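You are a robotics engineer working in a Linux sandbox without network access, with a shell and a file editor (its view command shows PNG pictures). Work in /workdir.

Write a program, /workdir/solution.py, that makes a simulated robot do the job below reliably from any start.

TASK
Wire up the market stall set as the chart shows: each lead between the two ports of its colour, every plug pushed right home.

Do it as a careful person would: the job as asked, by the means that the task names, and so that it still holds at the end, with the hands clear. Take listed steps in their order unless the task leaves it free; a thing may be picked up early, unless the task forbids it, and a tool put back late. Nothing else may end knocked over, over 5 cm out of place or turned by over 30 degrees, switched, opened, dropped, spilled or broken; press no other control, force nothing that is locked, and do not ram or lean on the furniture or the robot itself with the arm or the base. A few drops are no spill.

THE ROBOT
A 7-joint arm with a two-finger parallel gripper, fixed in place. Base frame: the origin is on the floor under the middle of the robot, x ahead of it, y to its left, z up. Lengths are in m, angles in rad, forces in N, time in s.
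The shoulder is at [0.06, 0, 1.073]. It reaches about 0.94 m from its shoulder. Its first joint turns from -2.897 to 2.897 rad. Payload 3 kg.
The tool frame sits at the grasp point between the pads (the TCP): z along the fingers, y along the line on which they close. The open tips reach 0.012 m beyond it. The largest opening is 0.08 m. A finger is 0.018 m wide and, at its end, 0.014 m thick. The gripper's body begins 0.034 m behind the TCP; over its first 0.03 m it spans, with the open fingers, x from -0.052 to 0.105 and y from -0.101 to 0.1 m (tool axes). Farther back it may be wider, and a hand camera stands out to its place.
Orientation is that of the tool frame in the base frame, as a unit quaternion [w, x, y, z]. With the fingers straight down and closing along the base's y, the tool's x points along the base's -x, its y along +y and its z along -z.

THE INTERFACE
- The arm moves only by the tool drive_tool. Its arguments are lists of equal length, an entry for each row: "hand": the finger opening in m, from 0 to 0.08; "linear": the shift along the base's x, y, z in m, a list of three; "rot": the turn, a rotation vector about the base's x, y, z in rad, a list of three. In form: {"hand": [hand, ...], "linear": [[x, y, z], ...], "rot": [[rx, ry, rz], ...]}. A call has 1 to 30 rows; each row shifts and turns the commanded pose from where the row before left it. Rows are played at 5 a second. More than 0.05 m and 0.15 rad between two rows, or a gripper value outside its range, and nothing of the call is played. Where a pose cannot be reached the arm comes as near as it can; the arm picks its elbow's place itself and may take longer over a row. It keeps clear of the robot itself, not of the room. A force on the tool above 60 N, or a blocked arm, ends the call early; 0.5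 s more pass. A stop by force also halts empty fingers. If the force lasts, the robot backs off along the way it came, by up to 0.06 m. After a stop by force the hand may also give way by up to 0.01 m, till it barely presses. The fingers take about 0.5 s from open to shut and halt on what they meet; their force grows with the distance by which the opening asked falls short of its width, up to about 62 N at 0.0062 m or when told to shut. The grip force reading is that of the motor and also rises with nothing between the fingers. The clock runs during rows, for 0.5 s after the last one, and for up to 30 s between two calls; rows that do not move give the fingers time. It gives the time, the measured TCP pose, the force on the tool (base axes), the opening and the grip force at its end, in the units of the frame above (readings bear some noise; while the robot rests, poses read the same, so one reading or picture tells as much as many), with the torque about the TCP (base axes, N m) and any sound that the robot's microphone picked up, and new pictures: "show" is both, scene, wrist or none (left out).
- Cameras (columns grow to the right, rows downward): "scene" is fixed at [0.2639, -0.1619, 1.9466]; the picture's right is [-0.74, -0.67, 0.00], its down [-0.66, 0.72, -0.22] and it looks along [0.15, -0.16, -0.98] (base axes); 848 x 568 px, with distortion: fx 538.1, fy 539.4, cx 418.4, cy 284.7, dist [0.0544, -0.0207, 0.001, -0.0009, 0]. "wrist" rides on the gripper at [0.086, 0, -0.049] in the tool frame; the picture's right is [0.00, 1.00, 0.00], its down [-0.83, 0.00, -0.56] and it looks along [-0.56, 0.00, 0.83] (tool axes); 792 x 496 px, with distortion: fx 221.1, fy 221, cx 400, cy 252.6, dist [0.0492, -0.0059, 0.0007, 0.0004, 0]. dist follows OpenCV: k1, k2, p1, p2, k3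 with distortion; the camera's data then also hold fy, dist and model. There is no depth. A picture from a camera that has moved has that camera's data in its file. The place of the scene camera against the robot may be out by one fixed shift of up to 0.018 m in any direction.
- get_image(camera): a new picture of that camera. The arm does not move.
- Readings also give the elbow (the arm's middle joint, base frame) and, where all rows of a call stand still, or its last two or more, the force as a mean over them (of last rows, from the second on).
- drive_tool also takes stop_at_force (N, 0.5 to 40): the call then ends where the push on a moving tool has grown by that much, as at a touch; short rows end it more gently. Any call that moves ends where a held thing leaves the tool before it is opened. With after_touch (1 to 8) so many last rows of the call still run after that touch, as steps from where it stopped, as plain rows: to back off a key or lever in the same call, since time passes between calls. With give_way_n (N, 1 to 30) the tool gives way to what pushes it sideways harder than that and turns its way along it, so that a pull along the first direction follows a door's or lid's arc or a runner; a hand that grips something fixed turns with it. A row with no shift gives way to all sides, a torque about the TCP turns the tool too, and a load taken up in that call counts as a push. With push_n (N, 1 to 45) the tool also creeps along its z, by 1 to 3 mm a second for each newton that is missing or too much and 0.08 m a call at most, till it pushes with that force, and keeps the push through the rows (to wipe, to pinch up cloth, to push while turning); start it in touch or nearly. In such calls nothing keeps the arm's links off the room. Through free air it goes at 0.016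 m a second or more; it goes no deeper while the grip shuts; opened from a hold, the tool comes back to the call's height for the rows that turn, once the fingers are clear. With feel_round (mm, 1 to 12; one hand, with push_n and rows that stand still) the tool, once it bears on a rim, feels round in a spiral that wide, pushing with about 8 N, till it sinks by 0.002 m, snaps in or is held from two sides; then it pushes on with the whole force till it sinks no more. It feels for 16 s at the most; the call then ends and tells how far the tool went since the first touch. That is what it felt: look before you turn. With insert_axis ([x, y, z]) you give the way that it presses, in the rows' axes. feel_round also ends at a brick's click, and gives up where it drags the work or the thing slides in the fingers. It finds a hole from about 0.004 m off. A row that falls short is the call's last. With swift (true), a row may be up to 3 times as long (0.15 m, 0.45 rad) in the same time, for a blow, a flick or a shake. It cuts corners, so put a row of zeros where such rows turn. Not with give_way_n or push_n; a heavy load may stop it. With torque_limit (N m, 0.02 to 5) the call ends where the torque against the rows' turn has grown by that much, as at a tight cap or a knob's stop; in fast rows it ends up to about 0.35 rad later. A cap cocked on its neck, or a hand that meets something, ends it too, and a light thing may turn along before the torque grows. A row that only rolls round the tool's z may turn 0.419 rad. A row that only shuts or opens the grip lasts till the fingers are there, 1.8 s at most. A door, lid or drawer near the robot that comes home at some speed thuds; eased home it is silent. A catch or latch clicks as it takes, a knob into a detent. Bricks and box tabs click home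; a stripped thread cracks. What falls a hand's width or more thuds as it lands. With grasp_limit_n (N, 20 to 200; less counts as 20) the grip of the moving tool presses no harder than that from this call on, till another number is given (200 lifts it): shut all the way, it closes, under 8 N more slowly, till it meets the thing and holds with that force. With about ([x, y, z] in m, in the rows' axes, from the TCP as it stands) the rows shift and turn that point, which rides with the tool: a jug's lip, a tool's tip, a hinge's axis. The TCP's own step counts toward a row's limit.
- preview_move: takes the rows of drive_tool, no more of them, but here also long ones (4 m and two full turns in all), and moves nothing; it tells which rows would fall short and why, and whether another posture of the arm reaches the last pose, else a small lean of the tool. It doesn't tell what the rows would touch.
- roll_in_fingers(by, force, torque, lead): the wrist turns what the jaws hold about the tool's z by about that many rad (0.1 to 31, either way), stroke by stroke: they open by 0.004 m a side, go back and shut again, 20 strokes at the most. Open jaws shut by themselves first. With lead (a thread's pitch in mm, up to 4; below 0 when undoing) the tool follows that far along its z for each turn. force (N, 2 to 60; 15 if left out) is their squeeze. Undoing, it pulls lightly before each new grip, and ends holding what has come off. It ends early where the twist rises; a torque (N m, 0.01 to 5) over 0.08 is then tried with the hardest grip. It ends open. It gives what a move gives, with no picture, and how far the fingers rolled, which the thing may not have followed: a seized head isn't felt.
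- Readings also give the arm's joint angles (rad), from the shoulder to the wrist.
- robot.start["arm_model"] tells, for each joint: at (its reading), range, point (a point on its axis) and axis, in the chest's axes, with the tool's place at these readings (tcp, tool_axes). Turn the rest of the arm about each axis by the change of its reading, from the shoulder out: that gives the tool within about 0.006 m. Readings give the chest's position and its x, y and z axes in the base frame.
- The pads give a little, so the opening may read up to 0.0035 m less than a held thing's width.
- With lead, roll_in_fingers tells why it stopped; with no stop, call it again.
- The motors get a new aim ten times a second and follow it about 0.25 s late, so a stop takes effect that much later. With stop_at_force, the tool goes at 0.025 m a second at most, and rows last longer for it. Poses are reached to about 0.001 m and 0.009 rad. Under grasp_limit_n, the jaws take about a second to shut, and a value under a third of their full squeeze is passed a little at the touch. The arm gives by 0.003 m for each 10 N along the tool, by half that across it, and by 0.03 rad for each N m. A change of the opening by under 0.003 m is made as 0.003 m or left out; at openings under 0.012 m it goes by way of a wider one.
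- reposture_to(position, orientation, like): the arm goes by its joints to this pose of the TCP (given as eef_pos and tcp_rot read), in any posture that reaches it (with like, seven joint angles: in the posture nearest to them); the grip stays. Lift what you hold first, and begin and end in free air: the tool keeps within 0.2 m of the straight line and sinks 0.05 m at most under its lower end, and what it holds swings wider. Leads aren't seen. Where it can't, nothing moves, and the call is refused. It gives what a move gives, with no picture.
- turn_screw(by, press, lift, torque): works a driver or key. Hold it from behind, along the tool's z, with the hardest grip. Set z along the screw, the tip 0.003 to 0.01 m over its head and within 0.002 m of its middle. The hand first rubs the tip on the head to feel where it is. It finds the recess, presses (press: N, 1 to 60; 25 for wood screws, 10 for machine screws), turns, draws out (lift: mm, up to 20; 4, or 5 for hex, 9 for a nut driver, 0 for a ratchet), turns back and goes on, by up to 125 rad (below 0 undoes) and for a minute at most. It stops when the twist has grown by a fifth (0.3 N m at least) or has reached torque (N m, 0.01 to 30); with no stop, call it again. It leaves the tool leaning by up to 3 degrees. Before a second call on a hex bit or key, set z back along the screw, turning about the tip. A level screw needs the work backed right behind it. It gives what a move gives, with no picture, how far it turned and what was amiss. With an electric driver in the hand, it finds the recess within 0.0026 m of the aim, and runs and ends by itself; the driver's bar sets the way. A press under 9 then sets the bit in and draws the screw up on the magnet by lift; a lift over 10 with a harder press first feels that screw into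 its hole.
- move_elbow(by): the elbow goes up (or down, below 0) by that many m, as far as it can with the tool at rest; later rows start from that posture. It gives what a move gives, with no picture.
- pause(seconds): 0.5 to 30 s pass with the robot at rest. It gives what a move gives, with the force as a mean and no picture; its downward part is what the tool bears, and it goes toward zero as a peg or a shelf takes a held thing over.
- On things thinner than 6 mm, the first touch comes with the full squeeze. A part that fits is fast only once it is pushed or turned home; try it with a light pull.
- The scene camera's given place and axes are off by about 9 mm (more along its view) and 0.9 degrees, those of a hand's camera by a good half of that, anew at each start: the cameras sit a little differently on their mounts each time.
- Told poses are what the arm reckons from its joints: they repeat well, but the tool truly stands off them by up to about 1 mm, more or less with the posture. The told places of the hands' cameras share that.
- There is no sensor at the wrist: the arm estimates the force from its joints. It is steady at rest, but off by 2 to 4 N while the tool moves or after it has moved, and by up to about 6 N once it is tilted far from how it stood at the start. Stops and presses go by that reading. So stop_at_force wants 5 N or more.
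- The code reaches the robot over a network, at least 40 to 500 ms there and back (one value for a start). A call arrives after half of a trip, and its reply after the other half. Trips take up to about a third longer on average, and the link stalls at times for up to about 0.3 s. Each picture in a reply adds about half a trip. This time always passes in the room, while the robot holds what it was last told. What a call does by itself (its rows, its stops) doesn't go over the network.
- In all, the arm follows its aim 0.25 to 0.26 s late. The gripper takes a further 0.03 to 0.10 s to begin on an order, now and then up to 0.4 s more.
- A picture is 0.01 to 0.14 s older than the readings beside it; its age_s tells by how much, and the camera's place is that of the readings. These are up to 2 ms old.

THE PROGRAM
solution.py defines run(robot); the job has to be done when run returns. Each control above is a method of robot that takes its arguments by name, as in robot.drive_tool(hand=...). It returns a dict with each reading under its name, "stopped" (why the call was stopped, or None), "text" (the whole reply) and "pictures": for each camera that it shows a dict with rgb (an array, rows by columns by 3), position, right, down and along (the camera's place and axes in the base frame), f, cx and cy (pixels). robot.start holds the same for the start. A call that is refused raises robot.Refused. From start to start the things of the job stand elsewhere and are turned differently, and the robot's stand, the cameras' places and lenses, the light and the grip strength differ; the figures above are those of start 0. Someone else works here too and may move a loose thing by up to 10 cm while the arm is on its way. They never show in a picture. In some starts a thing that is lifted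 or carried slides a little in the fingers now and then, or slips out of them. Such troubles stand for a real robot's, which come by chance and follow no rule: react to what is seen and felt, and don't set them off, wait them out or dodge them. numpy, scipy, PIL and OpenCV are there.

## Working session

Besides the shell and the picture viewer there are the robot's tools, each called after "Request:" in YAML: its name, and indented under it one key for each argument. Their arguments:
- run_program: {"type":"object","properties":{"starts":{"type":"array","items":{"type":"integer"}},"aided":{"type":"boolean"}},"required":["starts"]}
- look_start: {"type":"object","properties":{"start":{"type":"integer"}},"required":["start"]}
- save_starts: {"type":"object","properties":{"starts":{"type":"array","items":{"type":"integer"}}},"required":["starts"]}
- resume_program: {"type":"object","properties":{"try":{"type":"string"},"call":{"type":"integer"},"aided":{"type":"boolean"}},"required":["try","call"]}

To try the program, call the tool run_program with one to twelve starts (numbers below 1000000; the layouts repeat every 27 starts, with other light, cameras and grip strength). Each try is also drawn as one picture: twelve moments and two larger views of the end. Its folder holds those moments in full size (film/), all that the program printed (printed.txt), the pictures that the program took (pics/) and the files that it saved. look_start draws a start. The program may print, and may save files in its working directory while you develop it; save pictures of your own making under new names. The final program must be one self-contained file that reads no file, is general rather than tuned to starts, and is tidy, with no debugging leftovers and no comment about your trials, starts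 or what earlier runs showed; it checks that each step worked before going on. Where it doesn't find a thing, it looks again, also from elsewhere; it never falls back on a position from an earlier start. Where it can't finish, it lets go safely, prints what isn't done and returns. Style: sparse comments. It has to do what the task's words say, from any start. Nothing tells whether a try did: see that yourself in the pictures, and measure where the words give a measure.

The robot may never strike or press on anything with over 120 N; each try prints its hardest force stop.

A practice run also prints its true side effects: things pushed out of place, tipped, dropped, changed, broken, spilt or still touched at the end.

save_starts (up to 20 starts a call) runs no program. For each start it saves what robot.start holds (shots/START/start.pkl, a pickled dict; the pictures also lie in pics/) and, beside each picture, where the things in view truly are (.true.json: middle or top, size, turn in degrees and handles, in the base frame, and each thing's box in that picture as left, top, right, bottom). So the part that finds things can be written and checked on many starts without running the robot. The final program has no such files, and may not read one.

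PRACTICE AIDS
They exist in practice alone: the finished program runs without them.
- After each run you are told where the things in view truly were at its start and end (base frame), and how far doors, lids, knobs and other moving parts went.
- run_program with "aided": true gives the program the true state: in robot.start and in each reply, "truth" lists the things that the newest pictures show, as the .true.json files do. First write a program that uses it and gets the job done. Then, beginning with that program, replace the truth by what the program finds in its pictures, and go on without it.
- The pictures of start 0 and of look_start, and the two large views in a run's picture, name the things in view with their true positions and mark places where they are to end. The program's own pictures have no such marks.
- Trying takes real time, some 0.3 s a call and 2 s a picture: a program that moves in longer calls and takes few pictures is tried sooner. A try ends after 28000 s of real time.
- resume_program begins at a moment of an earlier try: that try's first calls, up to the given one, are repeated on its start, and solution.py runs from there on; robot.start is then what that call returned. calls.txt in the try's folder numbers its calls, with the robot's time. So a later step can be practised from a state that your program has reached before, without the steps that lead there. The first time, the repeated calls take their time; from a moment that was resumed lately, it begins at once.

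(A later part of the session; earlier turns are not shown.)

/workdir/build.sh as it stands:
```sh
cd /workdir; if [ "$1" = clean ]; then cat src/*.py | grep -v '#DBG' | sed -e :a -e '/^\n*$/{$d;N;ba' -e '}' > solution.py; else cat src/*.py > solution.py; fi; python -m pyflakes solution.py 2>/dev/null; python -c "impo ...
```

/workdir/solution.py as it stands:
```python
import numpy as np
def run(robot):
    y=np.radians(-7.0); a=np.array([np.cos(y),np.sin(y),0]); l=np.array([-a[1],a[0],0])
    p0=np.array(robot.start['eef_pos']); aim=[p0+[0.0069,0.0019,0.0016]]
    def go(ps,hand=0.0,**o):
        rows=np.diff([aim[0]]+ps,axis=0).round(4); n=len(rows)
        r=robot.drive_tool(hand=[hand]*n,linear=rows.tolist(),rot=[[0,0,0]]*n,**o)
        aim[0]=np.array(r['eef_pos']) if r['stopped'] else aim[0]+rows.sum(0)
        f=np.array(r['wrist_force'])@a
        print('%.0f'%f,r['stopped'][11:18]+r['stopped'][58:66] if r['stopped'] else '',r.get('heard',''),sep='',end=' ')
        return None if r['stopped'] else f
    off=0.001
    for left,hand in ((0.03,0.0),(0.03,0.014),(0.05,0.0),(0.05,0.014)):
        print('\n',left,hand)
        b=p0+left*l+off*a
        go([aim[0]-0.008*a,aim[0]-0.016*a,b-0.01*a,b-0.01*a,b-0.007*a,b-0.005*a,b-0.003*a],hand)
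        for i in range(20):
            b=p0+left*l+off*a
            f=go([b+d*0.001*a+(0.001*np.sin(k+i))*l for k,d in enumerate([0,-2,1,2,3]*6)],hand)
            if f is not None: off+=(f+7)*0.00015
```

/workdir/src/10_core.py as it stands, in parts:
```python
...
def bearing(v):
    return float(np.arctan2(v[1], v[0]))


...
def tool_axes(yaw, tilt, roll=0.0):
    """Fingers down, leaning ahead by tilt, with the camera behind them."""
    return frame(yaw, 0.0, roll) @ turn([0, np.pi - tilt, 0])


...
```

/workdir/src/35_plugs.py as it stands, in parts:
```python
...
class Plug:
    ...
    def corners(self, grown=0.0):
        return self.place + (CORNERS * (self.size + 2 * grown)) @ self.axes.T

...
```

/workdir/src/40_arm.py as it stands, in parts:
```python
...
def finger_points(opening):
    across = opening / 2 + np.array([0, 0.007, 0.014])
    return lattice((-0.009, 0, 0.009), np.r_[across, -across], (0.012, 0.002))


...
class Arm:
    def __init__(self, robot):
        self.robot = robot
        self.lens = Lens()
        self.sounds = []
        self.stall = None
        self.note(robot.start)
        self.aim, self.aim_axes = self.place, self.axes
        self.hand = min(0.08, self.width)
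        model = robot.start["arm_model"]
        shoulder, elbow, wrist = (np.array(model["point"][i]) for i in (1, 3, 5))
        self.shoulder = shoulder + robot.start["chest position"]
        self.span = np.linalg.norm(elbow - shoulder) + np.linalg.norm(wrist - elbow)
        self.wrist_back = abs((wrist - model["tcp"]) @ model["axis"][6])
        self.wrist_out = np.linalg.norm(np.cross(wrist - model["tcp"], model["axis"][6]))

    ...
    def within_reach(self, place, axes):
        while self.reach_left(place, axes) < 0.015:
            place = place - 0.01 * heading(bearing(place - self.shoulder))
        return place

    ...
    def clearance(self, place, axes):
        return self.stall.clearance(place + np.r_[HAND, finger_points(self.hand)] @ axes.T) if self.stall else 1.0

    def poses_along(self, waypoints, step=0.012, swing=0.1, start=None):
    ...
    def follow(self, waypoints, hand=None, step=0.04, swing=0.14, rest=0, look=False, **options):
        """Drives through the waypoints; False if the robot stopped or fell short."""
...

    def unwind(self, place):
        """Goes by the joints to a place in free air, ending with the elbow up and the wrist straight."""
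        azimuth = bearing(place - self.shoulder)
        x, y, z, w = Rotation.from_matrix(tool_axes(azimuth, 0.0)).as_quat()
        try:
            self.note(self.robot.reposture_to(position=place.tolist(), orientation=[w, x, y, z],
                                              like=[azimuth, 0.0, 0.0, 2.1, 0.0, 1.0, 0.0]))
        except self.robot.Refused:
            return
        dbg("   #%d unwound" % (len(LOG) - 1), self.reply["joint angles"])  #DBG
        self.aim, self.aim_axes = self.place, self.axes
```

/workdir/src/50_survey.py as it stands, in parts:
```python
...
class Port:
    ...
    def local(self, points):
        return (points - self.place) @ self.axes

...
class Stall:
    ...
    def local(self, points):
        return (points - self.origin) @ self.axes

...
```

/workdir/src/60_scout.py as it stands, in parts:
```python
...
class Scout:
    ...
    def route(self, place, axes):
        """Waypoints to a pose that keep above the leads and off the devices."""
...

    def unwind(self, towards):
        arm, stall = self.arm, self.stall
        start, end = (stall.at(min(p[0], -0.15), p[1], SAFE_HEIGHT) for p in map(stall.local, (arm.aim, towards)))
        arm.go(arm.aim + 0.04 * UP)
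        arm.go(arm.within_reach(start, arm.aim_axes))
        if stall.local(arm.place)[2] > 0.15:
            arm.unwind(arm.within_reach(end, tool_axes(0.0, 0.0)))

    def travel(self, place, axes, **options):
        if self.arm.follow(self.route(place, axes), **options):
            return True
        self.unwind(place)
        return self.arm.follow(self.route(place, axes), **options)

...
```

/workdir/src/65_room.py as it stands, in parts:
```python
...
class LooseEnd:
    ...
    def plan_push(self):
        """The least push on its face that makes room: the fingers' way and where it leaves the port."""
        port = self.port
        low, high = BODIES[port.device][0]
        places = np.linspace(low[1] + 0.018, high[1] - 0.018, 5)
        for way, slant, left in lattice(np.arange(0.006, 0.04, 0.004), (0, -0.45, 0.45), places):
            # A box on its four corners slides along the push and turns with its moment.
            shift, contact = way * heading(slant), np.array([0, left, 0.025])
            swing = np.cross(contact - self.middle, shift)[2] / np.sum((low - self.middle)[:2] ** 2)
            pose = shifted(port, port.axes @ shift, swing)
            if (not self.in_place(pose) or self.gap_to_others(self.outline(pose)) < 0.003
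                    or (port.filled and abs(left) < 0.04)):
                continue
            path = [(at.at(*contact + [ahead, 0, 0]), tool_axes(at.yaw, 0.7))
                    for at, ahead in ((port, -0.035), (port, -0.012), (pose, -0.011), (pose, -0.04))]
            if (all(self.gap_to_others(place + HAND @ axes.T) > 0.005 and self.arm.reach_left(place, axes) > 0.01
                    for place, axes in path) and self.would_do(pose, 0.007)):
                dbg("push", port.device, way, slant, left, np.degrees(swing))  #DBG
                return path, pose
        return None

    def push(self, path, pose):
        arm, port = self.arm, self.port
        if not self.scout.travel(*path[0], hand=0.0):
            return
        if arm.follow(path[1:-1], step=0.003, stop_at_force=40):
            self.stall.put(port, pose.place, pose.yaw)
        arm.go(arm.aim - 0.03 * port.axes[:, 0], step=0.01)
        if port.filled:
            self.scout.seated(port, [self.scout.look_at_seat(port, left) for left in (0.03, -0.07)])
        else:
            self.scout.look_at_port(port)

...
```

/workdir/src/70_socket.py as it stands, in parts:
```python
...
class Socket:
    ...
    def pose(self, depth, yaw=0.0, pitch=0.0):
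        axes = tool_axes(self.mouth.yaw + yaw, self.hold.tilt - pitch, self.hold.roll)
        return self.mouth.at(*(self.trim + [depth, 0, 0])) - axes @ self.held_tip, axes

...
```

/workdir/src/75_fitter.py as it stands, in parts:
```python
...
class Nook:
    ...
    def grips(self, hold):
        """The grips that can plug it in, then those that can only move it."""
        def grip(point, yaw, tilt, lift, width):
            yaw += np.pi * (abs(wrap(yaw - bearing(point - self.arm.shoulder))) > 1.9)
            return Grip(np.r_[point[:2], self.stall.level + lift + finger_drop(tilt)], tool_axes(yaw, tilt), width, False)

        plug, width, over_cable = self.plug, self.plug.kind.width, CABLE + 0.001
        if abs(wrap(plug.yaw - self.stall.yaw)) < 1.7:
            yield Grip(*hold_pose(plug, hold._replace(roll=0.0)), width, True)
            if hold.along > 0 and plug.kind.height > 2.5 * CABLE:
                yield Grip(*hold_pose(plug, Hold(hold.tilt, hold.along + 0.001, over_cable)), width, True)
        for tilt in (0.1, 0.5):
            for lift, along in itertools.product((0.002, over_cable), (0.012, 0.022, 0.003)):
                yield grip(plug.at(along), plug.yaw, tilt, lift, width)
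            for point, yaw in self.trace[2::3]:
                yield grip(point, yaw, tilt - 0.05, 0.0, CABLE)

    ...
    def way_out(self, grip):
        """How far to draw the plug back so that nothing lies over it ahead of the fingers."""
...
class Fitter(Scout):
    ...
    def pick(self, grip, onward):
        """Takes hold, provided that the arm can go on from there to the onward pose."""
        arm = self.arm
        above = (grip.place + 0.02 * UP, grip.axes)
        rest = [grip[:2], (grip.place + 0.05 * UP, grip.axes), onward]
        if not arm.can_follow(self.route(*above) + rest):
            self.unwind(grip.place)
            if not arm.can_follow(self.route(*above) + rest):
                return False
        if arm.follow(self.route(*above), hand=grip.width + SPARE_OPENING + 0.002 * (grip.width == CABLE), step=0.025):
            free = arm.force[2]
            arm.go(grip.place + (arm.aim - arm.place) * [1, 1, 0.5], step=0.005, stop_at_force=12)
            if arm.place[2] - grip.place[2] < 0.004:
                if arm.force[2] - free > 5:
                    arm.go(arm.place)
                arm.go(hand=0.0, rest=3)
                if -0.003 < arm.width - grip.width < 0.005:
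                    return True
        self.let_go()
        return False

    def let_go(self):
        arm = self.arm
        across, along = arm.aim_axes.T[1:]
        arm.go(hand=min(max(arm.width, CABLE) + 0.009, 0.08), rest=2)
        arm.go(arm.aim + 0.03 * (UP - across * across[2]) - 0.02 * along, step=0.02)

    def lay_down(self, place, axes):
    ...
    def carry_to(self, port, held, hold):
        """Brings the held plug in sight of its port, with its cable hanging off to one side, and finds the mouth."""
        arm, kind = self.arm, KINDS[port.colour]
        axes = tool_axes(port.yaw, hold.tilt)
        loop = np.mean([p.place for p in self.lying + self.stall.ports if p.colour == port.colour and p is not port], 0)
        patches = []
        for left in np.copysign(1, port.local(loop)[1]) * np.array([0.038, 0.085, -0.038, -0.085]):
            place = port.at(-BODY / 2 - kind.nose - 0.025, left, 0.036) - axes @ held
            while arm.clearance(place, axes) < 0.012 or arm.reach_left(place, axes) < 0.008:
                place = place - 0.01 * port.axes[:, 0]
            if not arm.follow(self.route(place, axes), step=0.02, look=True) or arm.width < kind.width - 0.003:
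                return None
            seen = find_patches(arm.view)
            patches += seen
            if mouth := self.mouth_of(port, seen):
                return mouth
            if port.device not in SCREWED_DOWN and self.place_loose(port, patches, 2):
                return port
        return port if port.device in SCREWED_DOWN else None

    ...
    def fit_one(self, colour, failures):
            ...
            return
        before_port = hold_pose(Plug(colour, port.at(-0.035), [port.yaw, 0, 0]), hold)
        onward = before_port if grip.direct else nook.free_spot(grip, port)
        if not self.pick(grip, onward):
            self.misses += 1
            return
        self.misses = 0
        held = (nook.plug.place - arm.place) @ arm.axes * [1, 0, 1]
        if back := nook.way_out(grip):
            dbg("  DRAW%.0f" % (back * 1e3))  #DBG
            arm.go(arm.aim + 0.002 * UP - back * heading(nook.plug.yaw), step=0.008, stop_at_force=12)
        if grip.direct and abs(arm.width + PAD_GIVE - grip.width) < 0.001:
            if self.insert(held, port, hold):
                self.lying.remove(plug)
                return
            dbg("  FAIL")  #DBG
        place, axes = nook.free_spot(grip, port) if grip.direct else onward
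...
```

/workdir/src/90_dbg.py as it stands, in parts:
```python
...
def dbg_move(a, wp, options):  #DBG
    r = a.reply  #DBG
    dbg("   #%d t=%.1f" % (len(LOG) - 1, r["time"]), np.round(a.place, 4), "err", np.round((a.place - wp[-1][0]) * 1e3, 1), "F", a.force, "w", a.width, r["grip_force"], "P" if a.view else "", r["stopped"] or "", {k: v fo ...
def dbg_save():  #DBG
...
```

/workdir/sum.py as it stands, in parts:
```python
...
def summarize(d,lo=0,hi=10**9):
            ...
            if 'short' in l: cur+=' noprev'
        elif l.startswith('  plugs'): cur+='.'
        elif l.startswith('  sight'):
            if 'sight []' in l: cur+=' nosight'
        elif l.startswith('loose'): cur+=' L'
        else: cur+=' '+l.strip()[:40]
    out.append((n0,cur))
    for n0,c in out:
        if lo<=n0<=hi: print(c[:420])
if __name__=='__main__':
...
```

```bash
cd /workdir && cat > ed.py <<'E'
def sub(f,old,new):
    p='/workdir/src/'+f; import glob; p=glob.glob(p+'*')[0]; s=open(p).read()
    assert s.count(old)==1,(f,s.count(old),old[:60]); open(p,'w').write(s.replace(old,new))
def between(f,a,b,new):
    import glob; p=glob.glob('/workdir/src/'+f+'*')[0]; s=open(p).read()
    assert s.count(a)==1,(f,s.count(a),a); i=s.index(a); j=s.index(b,i) if b else len(s); open(p,'w').write(s[:i]+new+s[j:])
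E
python - <<'E'
from ed import *
sub('40','        self.stall = None\n','        self.stall, self.carried = None, np.zeros((0, 3))\n')
sub('40','''        return self.stall.clearance(place + np.r_[HAND, finger_points(self.hand)] @ axes.T) if self.stall else 1.0
''','''        points = np.r_[HAND, finger_points(max(self.hand, self.width)), finger_points(self.hand), self.carried]
        return self.stall.clearance(place + points @ axes.T) if self.stall else 1.0
''')
between('60','    def unwind','    def travel','''    def unwind(self, towards):
        """Rises, with whatever lean the wrist allows, and takes up an easy posture again."""
        arm, stall = self.arm, self.stall
        start, end = (stall.at(min(p[0], -0.17), p[1], SAFE_HEIGHT) for p in map(stall.local, (arm.aim, towards)))
        for tilt in (0.75, 0.2, 1.1):
            axes = tool_axes(bearing(start - arm.shoulder), tilt)
            arm.follow(self.route(arm.within_reach(start, axes), axes))
            if stall.local(arm.place)[2] > 0.22:
                return arm.unwind(arm.within_reach(end, tool_axes(0.0, 0.0)))

''')
between('65','        if arm.follow(path[1:-1]','        if port.filled:\n            self.scout.seated','''        if arm.follow(path[1:], step=0.005, stop_at_force=40):
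            self.stall.put(port, pose.place, pose.yaw)
        else:
            arm.go(arm.aim - 0.03 * port.axes[:, 0], step=0.01)
''')
sub('65','np.linspace(low[1] + 0.018, high[1] - 0.018, 5)','np.linspace(low[1] + 0.024, high[1] - 0.024, 5)')
sub('65','(pose, -0.04))]','(pose, -0.03))]')
sub('75','[0.038, 0.085, -0.038, -0.085]','[0.04, -0.04, 0.085, -0.085]')
sub('75','yield grip(point, yaw, tilt - 0.05, 0.0, CABLE)','yield grip(point, yaw, tilt - 0.05, 0.0004, CABLE)')
sub('75','''                    arm.go(arm.place)
                arm.go(hand=0.0, rest=3)
                if -0.003''','''                    arm.go(arm.place + 0.0005 * UP)
                arm.go(hand=0.0, rest=3)
                if -0.003''')
sub('75','''        arm.go(hand=min(max(arm.width, CABLE) + 0.009, 0.08), rest=2)
''','''        arm.go(hand=min(max(arm.width, CABLE) + 0.009, 0.08), rest=2)
        arm.carried = arm.carried[:0]
''')
sub('75','''        if back := nook.way_out(grip):''','''        arm.carried = (np.r_[nook.plug.corners(), [nook.plug.at(BODY + plug.kind.nose)]] - arm.place) @ arm.axes
        if back := nook.way_out(grip):''')
sub('90','''and "joints allow" not in k}''','''and "joints allow" not in k and "stop" not in k}''')
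E
sh build.sh
```

```text
1788 solution.py
```

Request:
run_program:
  starts: [7,8,5,10,4,17]
  aided: true

```text
start 7: the program ran to its end; ended at 833 s after 460 calls; force stops 0; side effects: none; picture: runs/025_start7/film.png
truly, at the start (base frame, m): orange lead middle [0.673, 0.229, 0.734]; orange plug middle [0.805, 0.24, 0.738], turned -105.0 degrees; orange plug middle [0.772, 0.159, 0.738], turned -101.0 degrees; blue lead middle [0.638, 0.146, 0.735]; blue plug middle [0.756, 0.099, 0.735], turned -132.0 degrees; blue plug middle [0.697, 0.037, 0.736], turned -131.0 degrees; green lead middle [0.595, 0.077, 0.733]; green plug middle [0.678, -0.017, 0.735], turned -159.0 degrees; green plug middle [0.598, -0.048, 0.735], turned -159.0 degrees; yellow lead middle [0.421, -0.128, 0.733]; yellow plug middle [0.539, -0.173, 0.738], turned -131.0 degrees; yellow plug middle [0.484, -0.239, 0.738], turned -134.0 degrees; red lead middle [0.402, -0.15, 0.734]; red plug middle [0.512, -0.206, 0.736], turned -134.0 degrees; red plug middle [0.453, -0.268, 0.736], turned -137.0 degrees
truly, at the end (base frame, m): orange lead middle [0.787, 0.159, 0.75]; orange plug middle [0.915, 0.176, 0.77], turned -117.0 degrees; orange plug middle [0.874, 0.06, 0.77], turned -124.0 degrees; blue lead middle [0.727, 0.046, 0.748]; blue plug middle [0.839, 0.012, 0.77], turned -126.0 degrees; blue plug middle [0.773, -0.082, 0.77], turned -126.0 degrees; green lead middle [0.594, -0.142, 0.75]; green plug middle [0.738, -0.132, 0.77], turned -125.0 degrees; green plug middle [0.635, -0.279, 0.77], turned -125.0 degrees; yellow lead middle [0.552, -0.213, 0.748]; yellow plug middle [0.705, -0.182, 0.77], turned -124.0 degrees; yellow plug middle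 [0.577, -0.367, 0.77], turned -125.0 degrees; red lead middle [0.451, -0.42, 0.75]; red plug middle [0.54, -0.415, 0.771], turned -124.0 degrees; red plug middle [0.562, -0.52, 0.77], turned -137.0 degrees; battery pack middle [0.608, -0.632, 0.814], turned -138.0 degrees
Not done: no plug is home in the battery's red port.

start 8: the program ran to its end; ended at 464 s after 261 calls; force stops 0; side effects: none; picture: runs/025_start8/film.png
truly, at the start (base frame, m): orange lead middle [0.405, 0.346, 0.738]; orange plug middle [0.514, 0.412, 0.744], turned -79.0 degrees; orange plug middle [0.532, 0.328, 0.744], turned -79.0 degrees; blue lead middle [0.507, 0.326, 0.742]; blue plug middle [0.636, 0.36, 0.741], turned -112.0 degrees; blue plug middle [0.603, 0.28, 0.741], turned -112.0 degrees; green lead middle [0.445, 0.108, 0.739]; green plug middle [0.555, 0.169, 0.741], turned -81.0 degrees; green plug middle [0.569, 0.084, 0.741], turned -81.0 degrees; yellow lead middle [0.413, -0.041, 0.739]; yellow plug middle [0.523, 0.032, 0.744], turned -71.0 degrees; yellow plug middle [0.534, -0.052, 0.744], turned -74.0 degrees; red lead middle [0.458, -0.167, 0.739]; red plug middle [0.585, -0.181, 0.742], turned -119.0 degrees; red plug middle [0.543, -0.258, 0.742], turned -117.0 degrees
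truly, at the end (base frame, m): orange lead middle [0.619, 0.482, 0.754]; orange plug middle [0.742, 0.526, 0.776], turned -101.0 degrees; orange plug middle [0.723, 0.387, 0.776], turned -96.0 degrees; blue lead middle [0.6, 0.251, 0.757]; blue plug middle [0.715, 0.328, 0.776], turned -96.0 degrees; blue plug middle [0.703, 0.213, 0.776], turned -96.0 degrees; green lead middle [0.576, 0.076, 0.755]; green plug middle [0.697, 0.153, 0.776], turned -95.0 degrees; green plug middle [0.678, -0.025, 0.776], turned -97.0 degrees; yellow lead middle [0.573, -0.008, 0.755]; yellow plug middle [0.692, 0.093, 0.776], turned -95.0 degrees; yellow plug middle [0.67, -0.13, 0.776], turned -96.0 degrees; red lead middle [0.57, -0.232, 0.756]; red plug middle [0.662, -0.19, 0.776], turned -96.0 degrees; red plug middle [0.707, -0.277, 0.776], turned -97.0 degrees; battery pack middle [0.815, -0.333, 0.82], turned -98.0 degrees

start 5: the program ran to its end; ended at 484 s after 243 calls; force stops 1, the hardest at 108 N; side effects: none; picture: runs/025_start5/film.png
truly, at the start (base frame, m): orange lead middle [0.481, 0.335, 0.736]; orange plug middle [0.608, 0.338, 0.741], turned -109.0 degrees; orange plug middle [0.58, 0.256, 0.741], turned -109.0 degrees; blue lead middle [0.485, 0.127, 0.736]; blue plug middle [0.601, 0.175, 0.738], turned -87.0 degrees; blue plug middle [0.605, 0.089, 0.738], turned -87.0 degrees; green lead middle [0.555, 0.121, 0.74]; green plug middle [0.668, 0.17, 0.739], turned -87.0 degrees; green plug middle [0.672, 0.084, 0.738], turned -87.0 degrees; yellow lead middle [0.457, 0.007, 0.737]; yellow plug middle [0.585, -0.031, 0.741], turned -126.0 degrees; yellow plug middle [0.516, -0.105, 0.742], turned -130.0 degrees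; red lead middle [0.492, -0.116, 0.736]; red plug middle [0.611, -0.079, 0.739], turned -98.0 degrees; red plug middle [0.608, -0.166, 0.739], turned -92.0 degrees
truly, at the end (base frame, m): orange lead middle [0.664, 0.411, 0.752]; orange plug middle [0.79, 0.458, 0.773], turned -98.0 degrees; orange plug middle [0.769, 0.325, 0.774], turned -100.0 degrees; blue lead middle [0.634, 0.227, 0.753]; blue plug middle [0.758, 0.266, 0.773], turned -99.0 degrees; blue plug middle [0.737, 0.147, 0.773], turned -99.0 degrees; green lead middle [0.606, 0.016, 0.756]; green plug middle [0.728, 0.087, 0.773], turned -97.0 degrees; green plug middle [0.703, -0.085, 0.773], turned -99.0 degrees; yellow lead middle [0.597, -0.063, 0.751]; yellow plug middle [0.722, 0.027, 0.773], turned -97.0 degrees; yellow plug middle [0.688, -0.189, 0.773], turned -99.0 degrees; red lead middle [0.581, -0.301, 0.752]; red plug middle [0.677, -0.248, 0.773], turned -99.0 degrees; red plug middle [0.713, -0.361, 0.773], turned -103.0 degrees; battery pack middle [0.815, -0.426, 0.817], turned -103.0 degrees

start 10: the program ran to its end; ended at 728 s after 389 calls; force stops 0; side effects: none; picture: runs/025_start10/film.png
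truly, at the start (base frame, m): orange lead middle [0.515, 0.455, 0.74]; orange plug middle [0.641, 0.467, 0.745], turned -105.0 degrees; orange plug middle [0.62, 0.383, 0.745], turned -105.0 degrees; blue lead middle [0.511, 0.202, 0.74]; blue plug middle [0.613, 0.276, 0.742], turned -74.0 degrees; blue plug middle [0.637, 0.193, 0.742], turned -74.0 degrees; green lead middle [0.478, 0.063, 0.74]; green plug middle [0.588, 0.124, 0.742], turned -81.0 degrees; green plug middle [0.601, 0.039, 0.742], turned -81.0 degrees; yellow lead middle [0.467, -0.161, 0.74]; yellow plug middle [0.585, -0.135, 0.745], turned -99.0 degrees; yellow plug middle [0.572, -0.22, 0.745], turned -99.0 degrees; red lead middle [0.301, -0.07, 0.737]; red plug middle [0.426, -0.085, 0.743], turned -116.0 degrees; red plug middle [0.386, -0.162, 0.743], turned -117.0 degrees
truly, at the end (base frame, m): orange lead middle [0.616, 0.414, 0.755]; orange plug middle [0.769, 0.456, 0.777], turned -91.0 degrees; orange plug middle [0.684, 0.316, 0.777], turned -98.0 degrees; blue lead middle [0.551, 0.219, 0.757]; blue plug middle [0.673, 0.257, 0.777], turned -98.0 degrees; blue plug middle [0.657, 0.143, 0.777], turned -99.0 degrees; green lead middle [0.525, 0.01, 0.756]; green plug middle [0.649, 0.084, 0.777], turned -98.0 degrees; green plug middle [0.623, -0.094, 0.777], turned -98.0 degrees; yellow lead middle [0.521, -0.072, 0.757]; yellow plug middle [0.642, 0.024, 0.777], turned -98.0 degrees; yellow plug middle [0.61, -0.198, 0.777], turned -99.0 degrees; red lead middle [0.455, -0.265, 0.758]; red plug middle [0.597, -0.256, 0.779], turned -98.0 degrees; red plug middle [0.532, -0.339, 0.777], turned -98.0 degrees; battery pack middle [0.639, -0.395, 0.821], turned -98.0 degrees
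Not done: the drawer is not back in its place.
Not done: no plug is home in the modem's red port.

start 4: the program ran to its end; ended at 393 s after 237 calls; force stops 0; side effects: none; picture: runs/025_start4/film.png
truly, at the start (base frame, m): orange lead middle [0.536, 0.57, 0.746]; orange plug middle [0.651, 0.515, 0.751], turned -135.0 degrees; orange plug middle [0.589, 0.455, 0.751], turned -136.0 degrees; blue lead middle [0.551, 0.403, 0.75]; blue plug middle [0.664, 0.442, 0.749], turned -87.0 degrees; blue plug middle [0.669, 0.356, 0.749], turned -87.0 degrees; green lead middle [0.453, 0.237, 0.746]; green plug middle [0.579, 0.232, 0.749], turned -112.0 degrees; green plug middle [0.547, 0.152, 0.749], turned -112.0 degrees; yellow lead middle [0.479, 0.001, 0.746]; yellow plug middle [0.6, 0.038, 0.751], turned -93.0 degrees; yellow plug middle [0.596, -0.048, 0.751], turned -93.0 degrees; red lead middle [0.381, -0.04, 0.747]; red plug middle [0.496, -0.092, 0.75], turned -135.0 degrees; red plug middle [0.435, -0.154, 0.75], turned -135.0 degrees
truly, at the end (base frame, m): orange lead middle [0.619, 0.467, 0.762]; orange plug middle [0.756, 0.519, 0.784], turned -88.0 degrees; orange plug middle [0.712, 0.386, 0.784], turned -97.0 degrees; blue lead middle [0.585, 0.291, 0.768]; blue plug middle [0.703, 0.327, 0.784], turned -97.0 degrees; blue plug middle [0.69, 0.212, 0.783], turned -96.0 degrees; green lead middle [0.561, 0.075, 0.763]; green plug middle [0.683, 0.152, 0.783], turned -96.0 degrees; green plug middle [0.662, -0.026, 0.784], turned -97.0 degrees; yellow lead middle [0.557, -0.006, 0.762]; yellow plug middle [0.678, 0.092, 0.784], turned -96.0 degrees; yellow plug middle [0.652, -0.131, 0.784], turned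 -97.0 degrees; red lead middle [0.521, -0.238, 0.763]; red plug middle [0.642, -0.19, 0.784], turned -96.0 degrees; red plug middle [0.632, -0.29, 0.783], turned -86.0 degrees; battery pack middle [0.749, -0.321, 0.827], turned -86.0 degrees

start 17: the program ran to its end; ended at 445 s after 242 calls; force stops 0; side effects: none; picture: runs/025_start17/film.png
truly, at the start (base frame, m): orange lead middle [0.474, 0.664, 0.749]; orange plug middle [0.598, 0.634, 0.754], turned -123.0 degrees; orange plug middle [0.551, 0.562, 0.754], turned -123.0 degrees; blue lead middle [0.485, 0.511, 0.749]; blue plug middle [0.61, 0.503, 0.752], turned -114.0 degrees; blue plug middle [0.576, 0.424, 0.752], turned -114.0 degrees; green lead middle [0.445, 0.183, 0.749]; green plug middle [0.54, 0.266, 0.752], turned -69.0 degrees; green plug middle [0.57, 0.185, 0.752], turned -69.0 degrees; yellow lead middle [0.515, 0.068, 0.749]; yellow plug middle [0.636, 0.028, 0.754], turned -128.0 degrees; yellow plug middle [0.584, -0.04, 0.754], turned -128.0 degrees; red lead middle [0.359, 0.067, 0.749]; red plug middle [0.483, 0.053, 0.753], turned -116.0 degrees; red plug middle [0.446, -0.024, 0.753], turned -116.0 degrees
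truly, at the end (base frame, m): orange lead middle [0.54, 0.565, 0.765]; orange plug middle [0.656, 0.641, 0.787], turned -87.0 degrees; orange plug middle [0.657, 0.498, 0.787], turned -89.0 degrees; blue lead middle [0.541, 0.38, 0.766]; blue plug middle [0.656, 0.438, 0.786], turned -89.0 degrees; blue plug middle [0.657, 0.324, 0.786], turned -93.0 degrees; green lead middle [0.548, 0.171, 0.766]; green plug middle [0.658, 0.263, 0.787], turned -89.0 degrees; green plug middle [0.661, 0.082, 0.787], turned -89.0 degrees; yellow lead middle [0.554, 0.082, 0.766]; yellow plug middle [0.661, 0.202, 0.787], turned -87.0 degrees; yellow plug middle [0.664, -0.023, 0.787], turned -89.0 degrees; red lead middle [0.564, -0.143, 0.766]; red plug middle [0.663, -0.083, 0.787], turned -89.0 degrees; red plug middle [0.694, -0.189, 0.787], turned -100.0 degrees; stall till middle [0.763, 0.264, 0.876], turned -89.0 degrees
```

```bash
cd /workdir; cat > s2.py <<'E'
# compact summary: drops the force trace of clean insertions
import sys,re,io,contextlib,glob,os
from sum import summarize
for pat in sys.argv[1:]:
  for d in sorted(glob.glob('runs/'+pat+'*')):
    d=os.path.basename(d); b=io.StringIO()
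    try:
        with contextlib.redirect_stdout(b): summarize(d)
    except Exception as e: print(d,'ERR',e)
    print('##',d,open('runs/%s/printed.txt'%d).read().strip()[-300:]); ok=[]
    for l in b.getvalue().splitlines():
        l=re.sub(r'( -?\d+\.\d:-?\d+)+\*( -?\d+\.\d:-?\d+)?',lambda m:' IN%d'%max(int(x) for x in re.findall(r':(-?\d+)',m.group(0))) if m.group(0).count(':')<11 else m.group(0),l)
        l=re.sub(r' S[a-z]-?0\.\d(?= |$)','',l).replace(' nosight','~').replace('  ',' ')
        m=re.fullmatch(r'#\d+ (\w)\d\.>(\d) \(-?\d+,-?\d+\|-?\d+,-?\d\) ?~? ?(DRAW\d+)?~? IN(\d+)',l)
        if m: ok.append('%s%s%s:%s'%(m.group(1),m.group(2),'d' if m.group(3) else '',m.group(4)))
        else:
            if ok: print('  ',*ok); ok=[]
            print(l)
E
sed -i 's/print(c\[:420\])/print(c[:900])/' sum.py; python s2.py 025
```

```text
## 025_start10 Not done: the drawer is not back in its place.
Not done: no plug is home in the modem's red port.
   g6:15 g4:12 b2:17
#72 b0.>3 (-42,188|24,2) c4/trace SHIFTc [-167. 138.]
#79 b1.>3 (-42,188|24,2) c4/trace SHIFTc [-167. 138.]
#87 b2.>3 (-42,187|23,2) c4/trace SHIFTc [-167. 138.]
#95 b3.>3 (-42,188|23,2) c4/trace SHIFTc [-167. 138.]
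#103 b4.>3 (-43,187|22,3) c4/trace SHIFTc [-167. 138.]
#111 b5.>3 (-42,187|22,3) c4/trace SHIFTc [-167. 137.]
#119 o0 !REACH@119 UNW.>1 (-88,373|-7,2) IN14
#141 o0.>0 push drawer 0.018000000000000002 0.45 0. L L push drawer 0.01 0.45 0.04 -1.1006424313 L L push drawer 0.01 0.45 0.04 -1.1006424313 L L
#154 o1.>0 (-76,457|15,2) 1.9:3 2.9:4 4.2:3 6.0:5 7.9:8 10.2:9 12.1:10 14.4:9 17.4:11 20.1:9 21.4:9 21.7:8 22.4:5 22.5:-4 22.5:-4 22.5:-4 So4.3 IN9
   y7d:17 y5:11 r9:13
#254 r0.>8 (-201,-128|65,0) DRAW29 -0.6:5 0.6:6 0.7:12 -0.7:8 0.6:8 0.7:12 -1.5:8 -0.3:4 0.8:6 1.0:10 1.1:13 2.0:16 3.1:19 4.5:22 5.6:26 6.6:23 7.6:19 7.7:26 7.7:25 7.8:25 7.8:-2 7.7:-2 7.7:-3 Sr6.2(m0.74 0.98) Sr6.2(m0.72 0.98) Sr5.5(m0.74 0.99)
#301 i0 Sr7.3 Sr6.1(m0.76 0.98) Sr5.6(m0.73 0.96) Sr6.3(m0.74 0.96) Sb-4.3(m0.04 1.00) Sb-4.7(m0.20 1.00) So0.3...
#318 b0.>3 (-42,186|22,2) c4/trace SHIFTc [-142. 161.]
   b3:14
#345 i0 !REACH@345 UNW Sr7.4(m0.61 0.95) Sr6.1(m0.72 0.95) Sr6.1(m0.74 0.96) Sr6.2(m0.74 0.99)
#360 i0 Sr6.5 Sr6.1(m0.73 0.98) Sr5.8(m0.73 0.95) Sr6.4(m0.73 0.93) Sb1.0 END oobbgygy?r 728.1 373
## 025_start17 
   g4:7 g6:10 b3:9 b2:6
#84 o0.>0 (-71,453|-35,-0) trace/20
#86 o1.>0 (-71,453|-35,-0) trace/20
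#88 o2.>0 (-72,453|-35,-0) trace/20
   o1:6 o0:6
#126 y0.>7 (-95,-220|-38,3) D100/D100 SHIFTb [-102. -245.]
#135 y1.>5 (-41,-153|-37,0) c4/trace SHIFTc [-142. -130.]
   y5:8 y7:7
#180 r0.>9 (-230,-204|-27,1) h(1.2 m0.7) IN7
#197 r0.>8 (-164,-96|75,1) D92/D86 DRAW88 SHIFTc [-253. -197.]
   r8d:5
#223 i0 Sr0.6(m0.79 0.99) END oobbgygyrr 445.3 230
## 025_start4 
#18 r0.>9 (-226,-253|-38,2) h(2.0 m0.7) IN12
   r8d:18 y5:13 y7:12 g6:14 g4:11
#127 b0 !REACH@127 UNW.>3 (-52,281|9,3) IN12
   b2:18 o1:14
#183 o0.>0 (-80,436|13,2) 1.9:2 3.0:3 4.1:4 6.7:2 8.1:7 8.4:9 8.3:10 8.9:9 9.1:5 9.4:-0 9.2:-5 9.2:-4 So3.0 IN9
#219 i0 Sr1.7 Sr1.2 END oobbgygyrr 392.5 228
## 025_start5 
#18 r0.>9 push battery 0.03 -0.45 -0.099 9.8438611 !STOP108@20 L L
   r9:9 r8:8 y5:13
#76 y0 !REACH@76 !REACH@77 UNW.>7 (-138,-280|-70,4) D43/D25 DRAW31 SHIFTb [-117. -180.]
   y7:8 g6:16
#125 g0.>4 (-85,145|47,2) h(1.8 m0.7) IN12
   o0:10 o1d:14 b2:10
#198 b0.>3 (-128,58|-49,2) D61/b69 DRAW53 SHIFTc [-167. 135.]
   b3d:12
#225 i0 Sr0.5(m0.65 0.97) END oobbgygyrr 483.4 232
## 025_start7 Not done: no plug is home in the battery's red port.
#25 r0.>9 handle 0.7263395190238953 -34.0 [ 0.1910 slide -0.03 -0.04 24.064227395494576 L L
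#36 r1.>9 (-170,-195|-12,3) 1.3:1 2.3:4 3.6:4 4.2:10 6.3:12 7.3:15 8.9:23 10.7:23 12.3:24 13.0:24 18.6:12 19.3:4* 19.6:7
#60 r0.>8 (-165,-96|65,6) DRAW43 0.8:2 1.7:5 1.8:10 4.0:10 4.5:16 5.5:20 5.7:26 5.9:26 6.9:23 7.7:24 7.8:24 7.9:25 7.9:-2 7.9:-3 7.8:-2 Sr1.0 IN23
   y7:17 y5:11 g6:21 g4:13 b3:14
#190 b0.>2 (-116,293|9,2) 0.6:5 0.9:7 2.0:10 1.9:13 3.6:13 4.1:19 4.0:28 4.3:29 4.2:25 4.6:24 4.4:24 4.9:26 4.6:-0 4.6:-2 4.6:-4 Sb3.6 5.9:7 5.9:16 5.9:23 5.9:29 6.1:27 6.6:29 6.8:27 7.0:27 6.8:25 Sb2.7 IN30
   o0:14
#267 o0.>1 push drawer 0.01 0.0 -0.0460000000000000
#272 o1.>1 (-70,362|49,4) c4/trace SHIFTc [-178. 336.]
#279 o2.>1 (-68,362|51,3) c7/c71 SHIFTc [-160. 336.]
#286 o3.>1 (-68,361|53,4) c32/c95 SHIFTc [-160. 360.]
#295 o4.>1 (-74,389|52,16) DRAW21~ h(-4.0 m0.3) 1.5:-0 2.2:1 2.9:6 5.0:6 6.6:7 7.4:11 7.9:16 8.3:25 9.1:22 9.5:22 9.6:22 10.0:25 9.9:23 10.0:-4 10.0:-6 10.1:-7 So2.5 IN22
#338 i0 Sy-0.1(m1.00 0.77) Sr2.8 Sr3.5 6.7:9 6.9:15 9.0:9 9.9:8 Sr3.7 7.7:12 8.2:18 12.0:15 14.1:15 16.4:14 18.3:13 18.2:12 18.9:9 18.2:14 18.6:11 18.7:14 Sr4.4
#377 i0 Sr2.0 Sr3.2 Sr1.9 Sr1.4 Sy0.6(m0.99 0.77)
#401 i0 Sr1.3 Sr2.6 7.5:10 9.0:14 11.7:18 14.0:16 16.8:15 16.4:15 16.9:11 16.8:16 17.3:13 16.9:13 Sr2.6 Sr3.3 handle 0.6422843933105469 -14.0 [ 0.1960 handle 0.6546303033828735 -16.0000000000 Sr1.2 END oobbgygyr? 833.3 446
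## 025_start8 
#23 r0.>8 (-92,-264|-23,1) h(1.4 m0.7) IN11
#41 r0.>9 handle 0.7124657034873962 -22.0 [ 0.1859 slide -0.01 -0.01 20.053522829578814 L L
   r9:11 g4:14 g6:10 b3:7
#120 b0.>2 (-94,279|-12,2) D100/b4 SHIFTb [-127. 254.]
   b2:13 o0:11
#164 o0.>1 (-143,182|-67,2) D18/D5 SHIFTb [-127. 157.]
   o1:13 y7:10
#210 y0.>5 (-178,-60|23,15 m0.8) D53/D57 DRAW67 SHIFTc [-166. -13.]
#218 y1...>5 (-276,-66|95,8) IN15
#238 i0 !REACH@238 UNW Sg1.0 Sr0.1(m0.78 0.97) END oobbgygyrr 464.1 248
```

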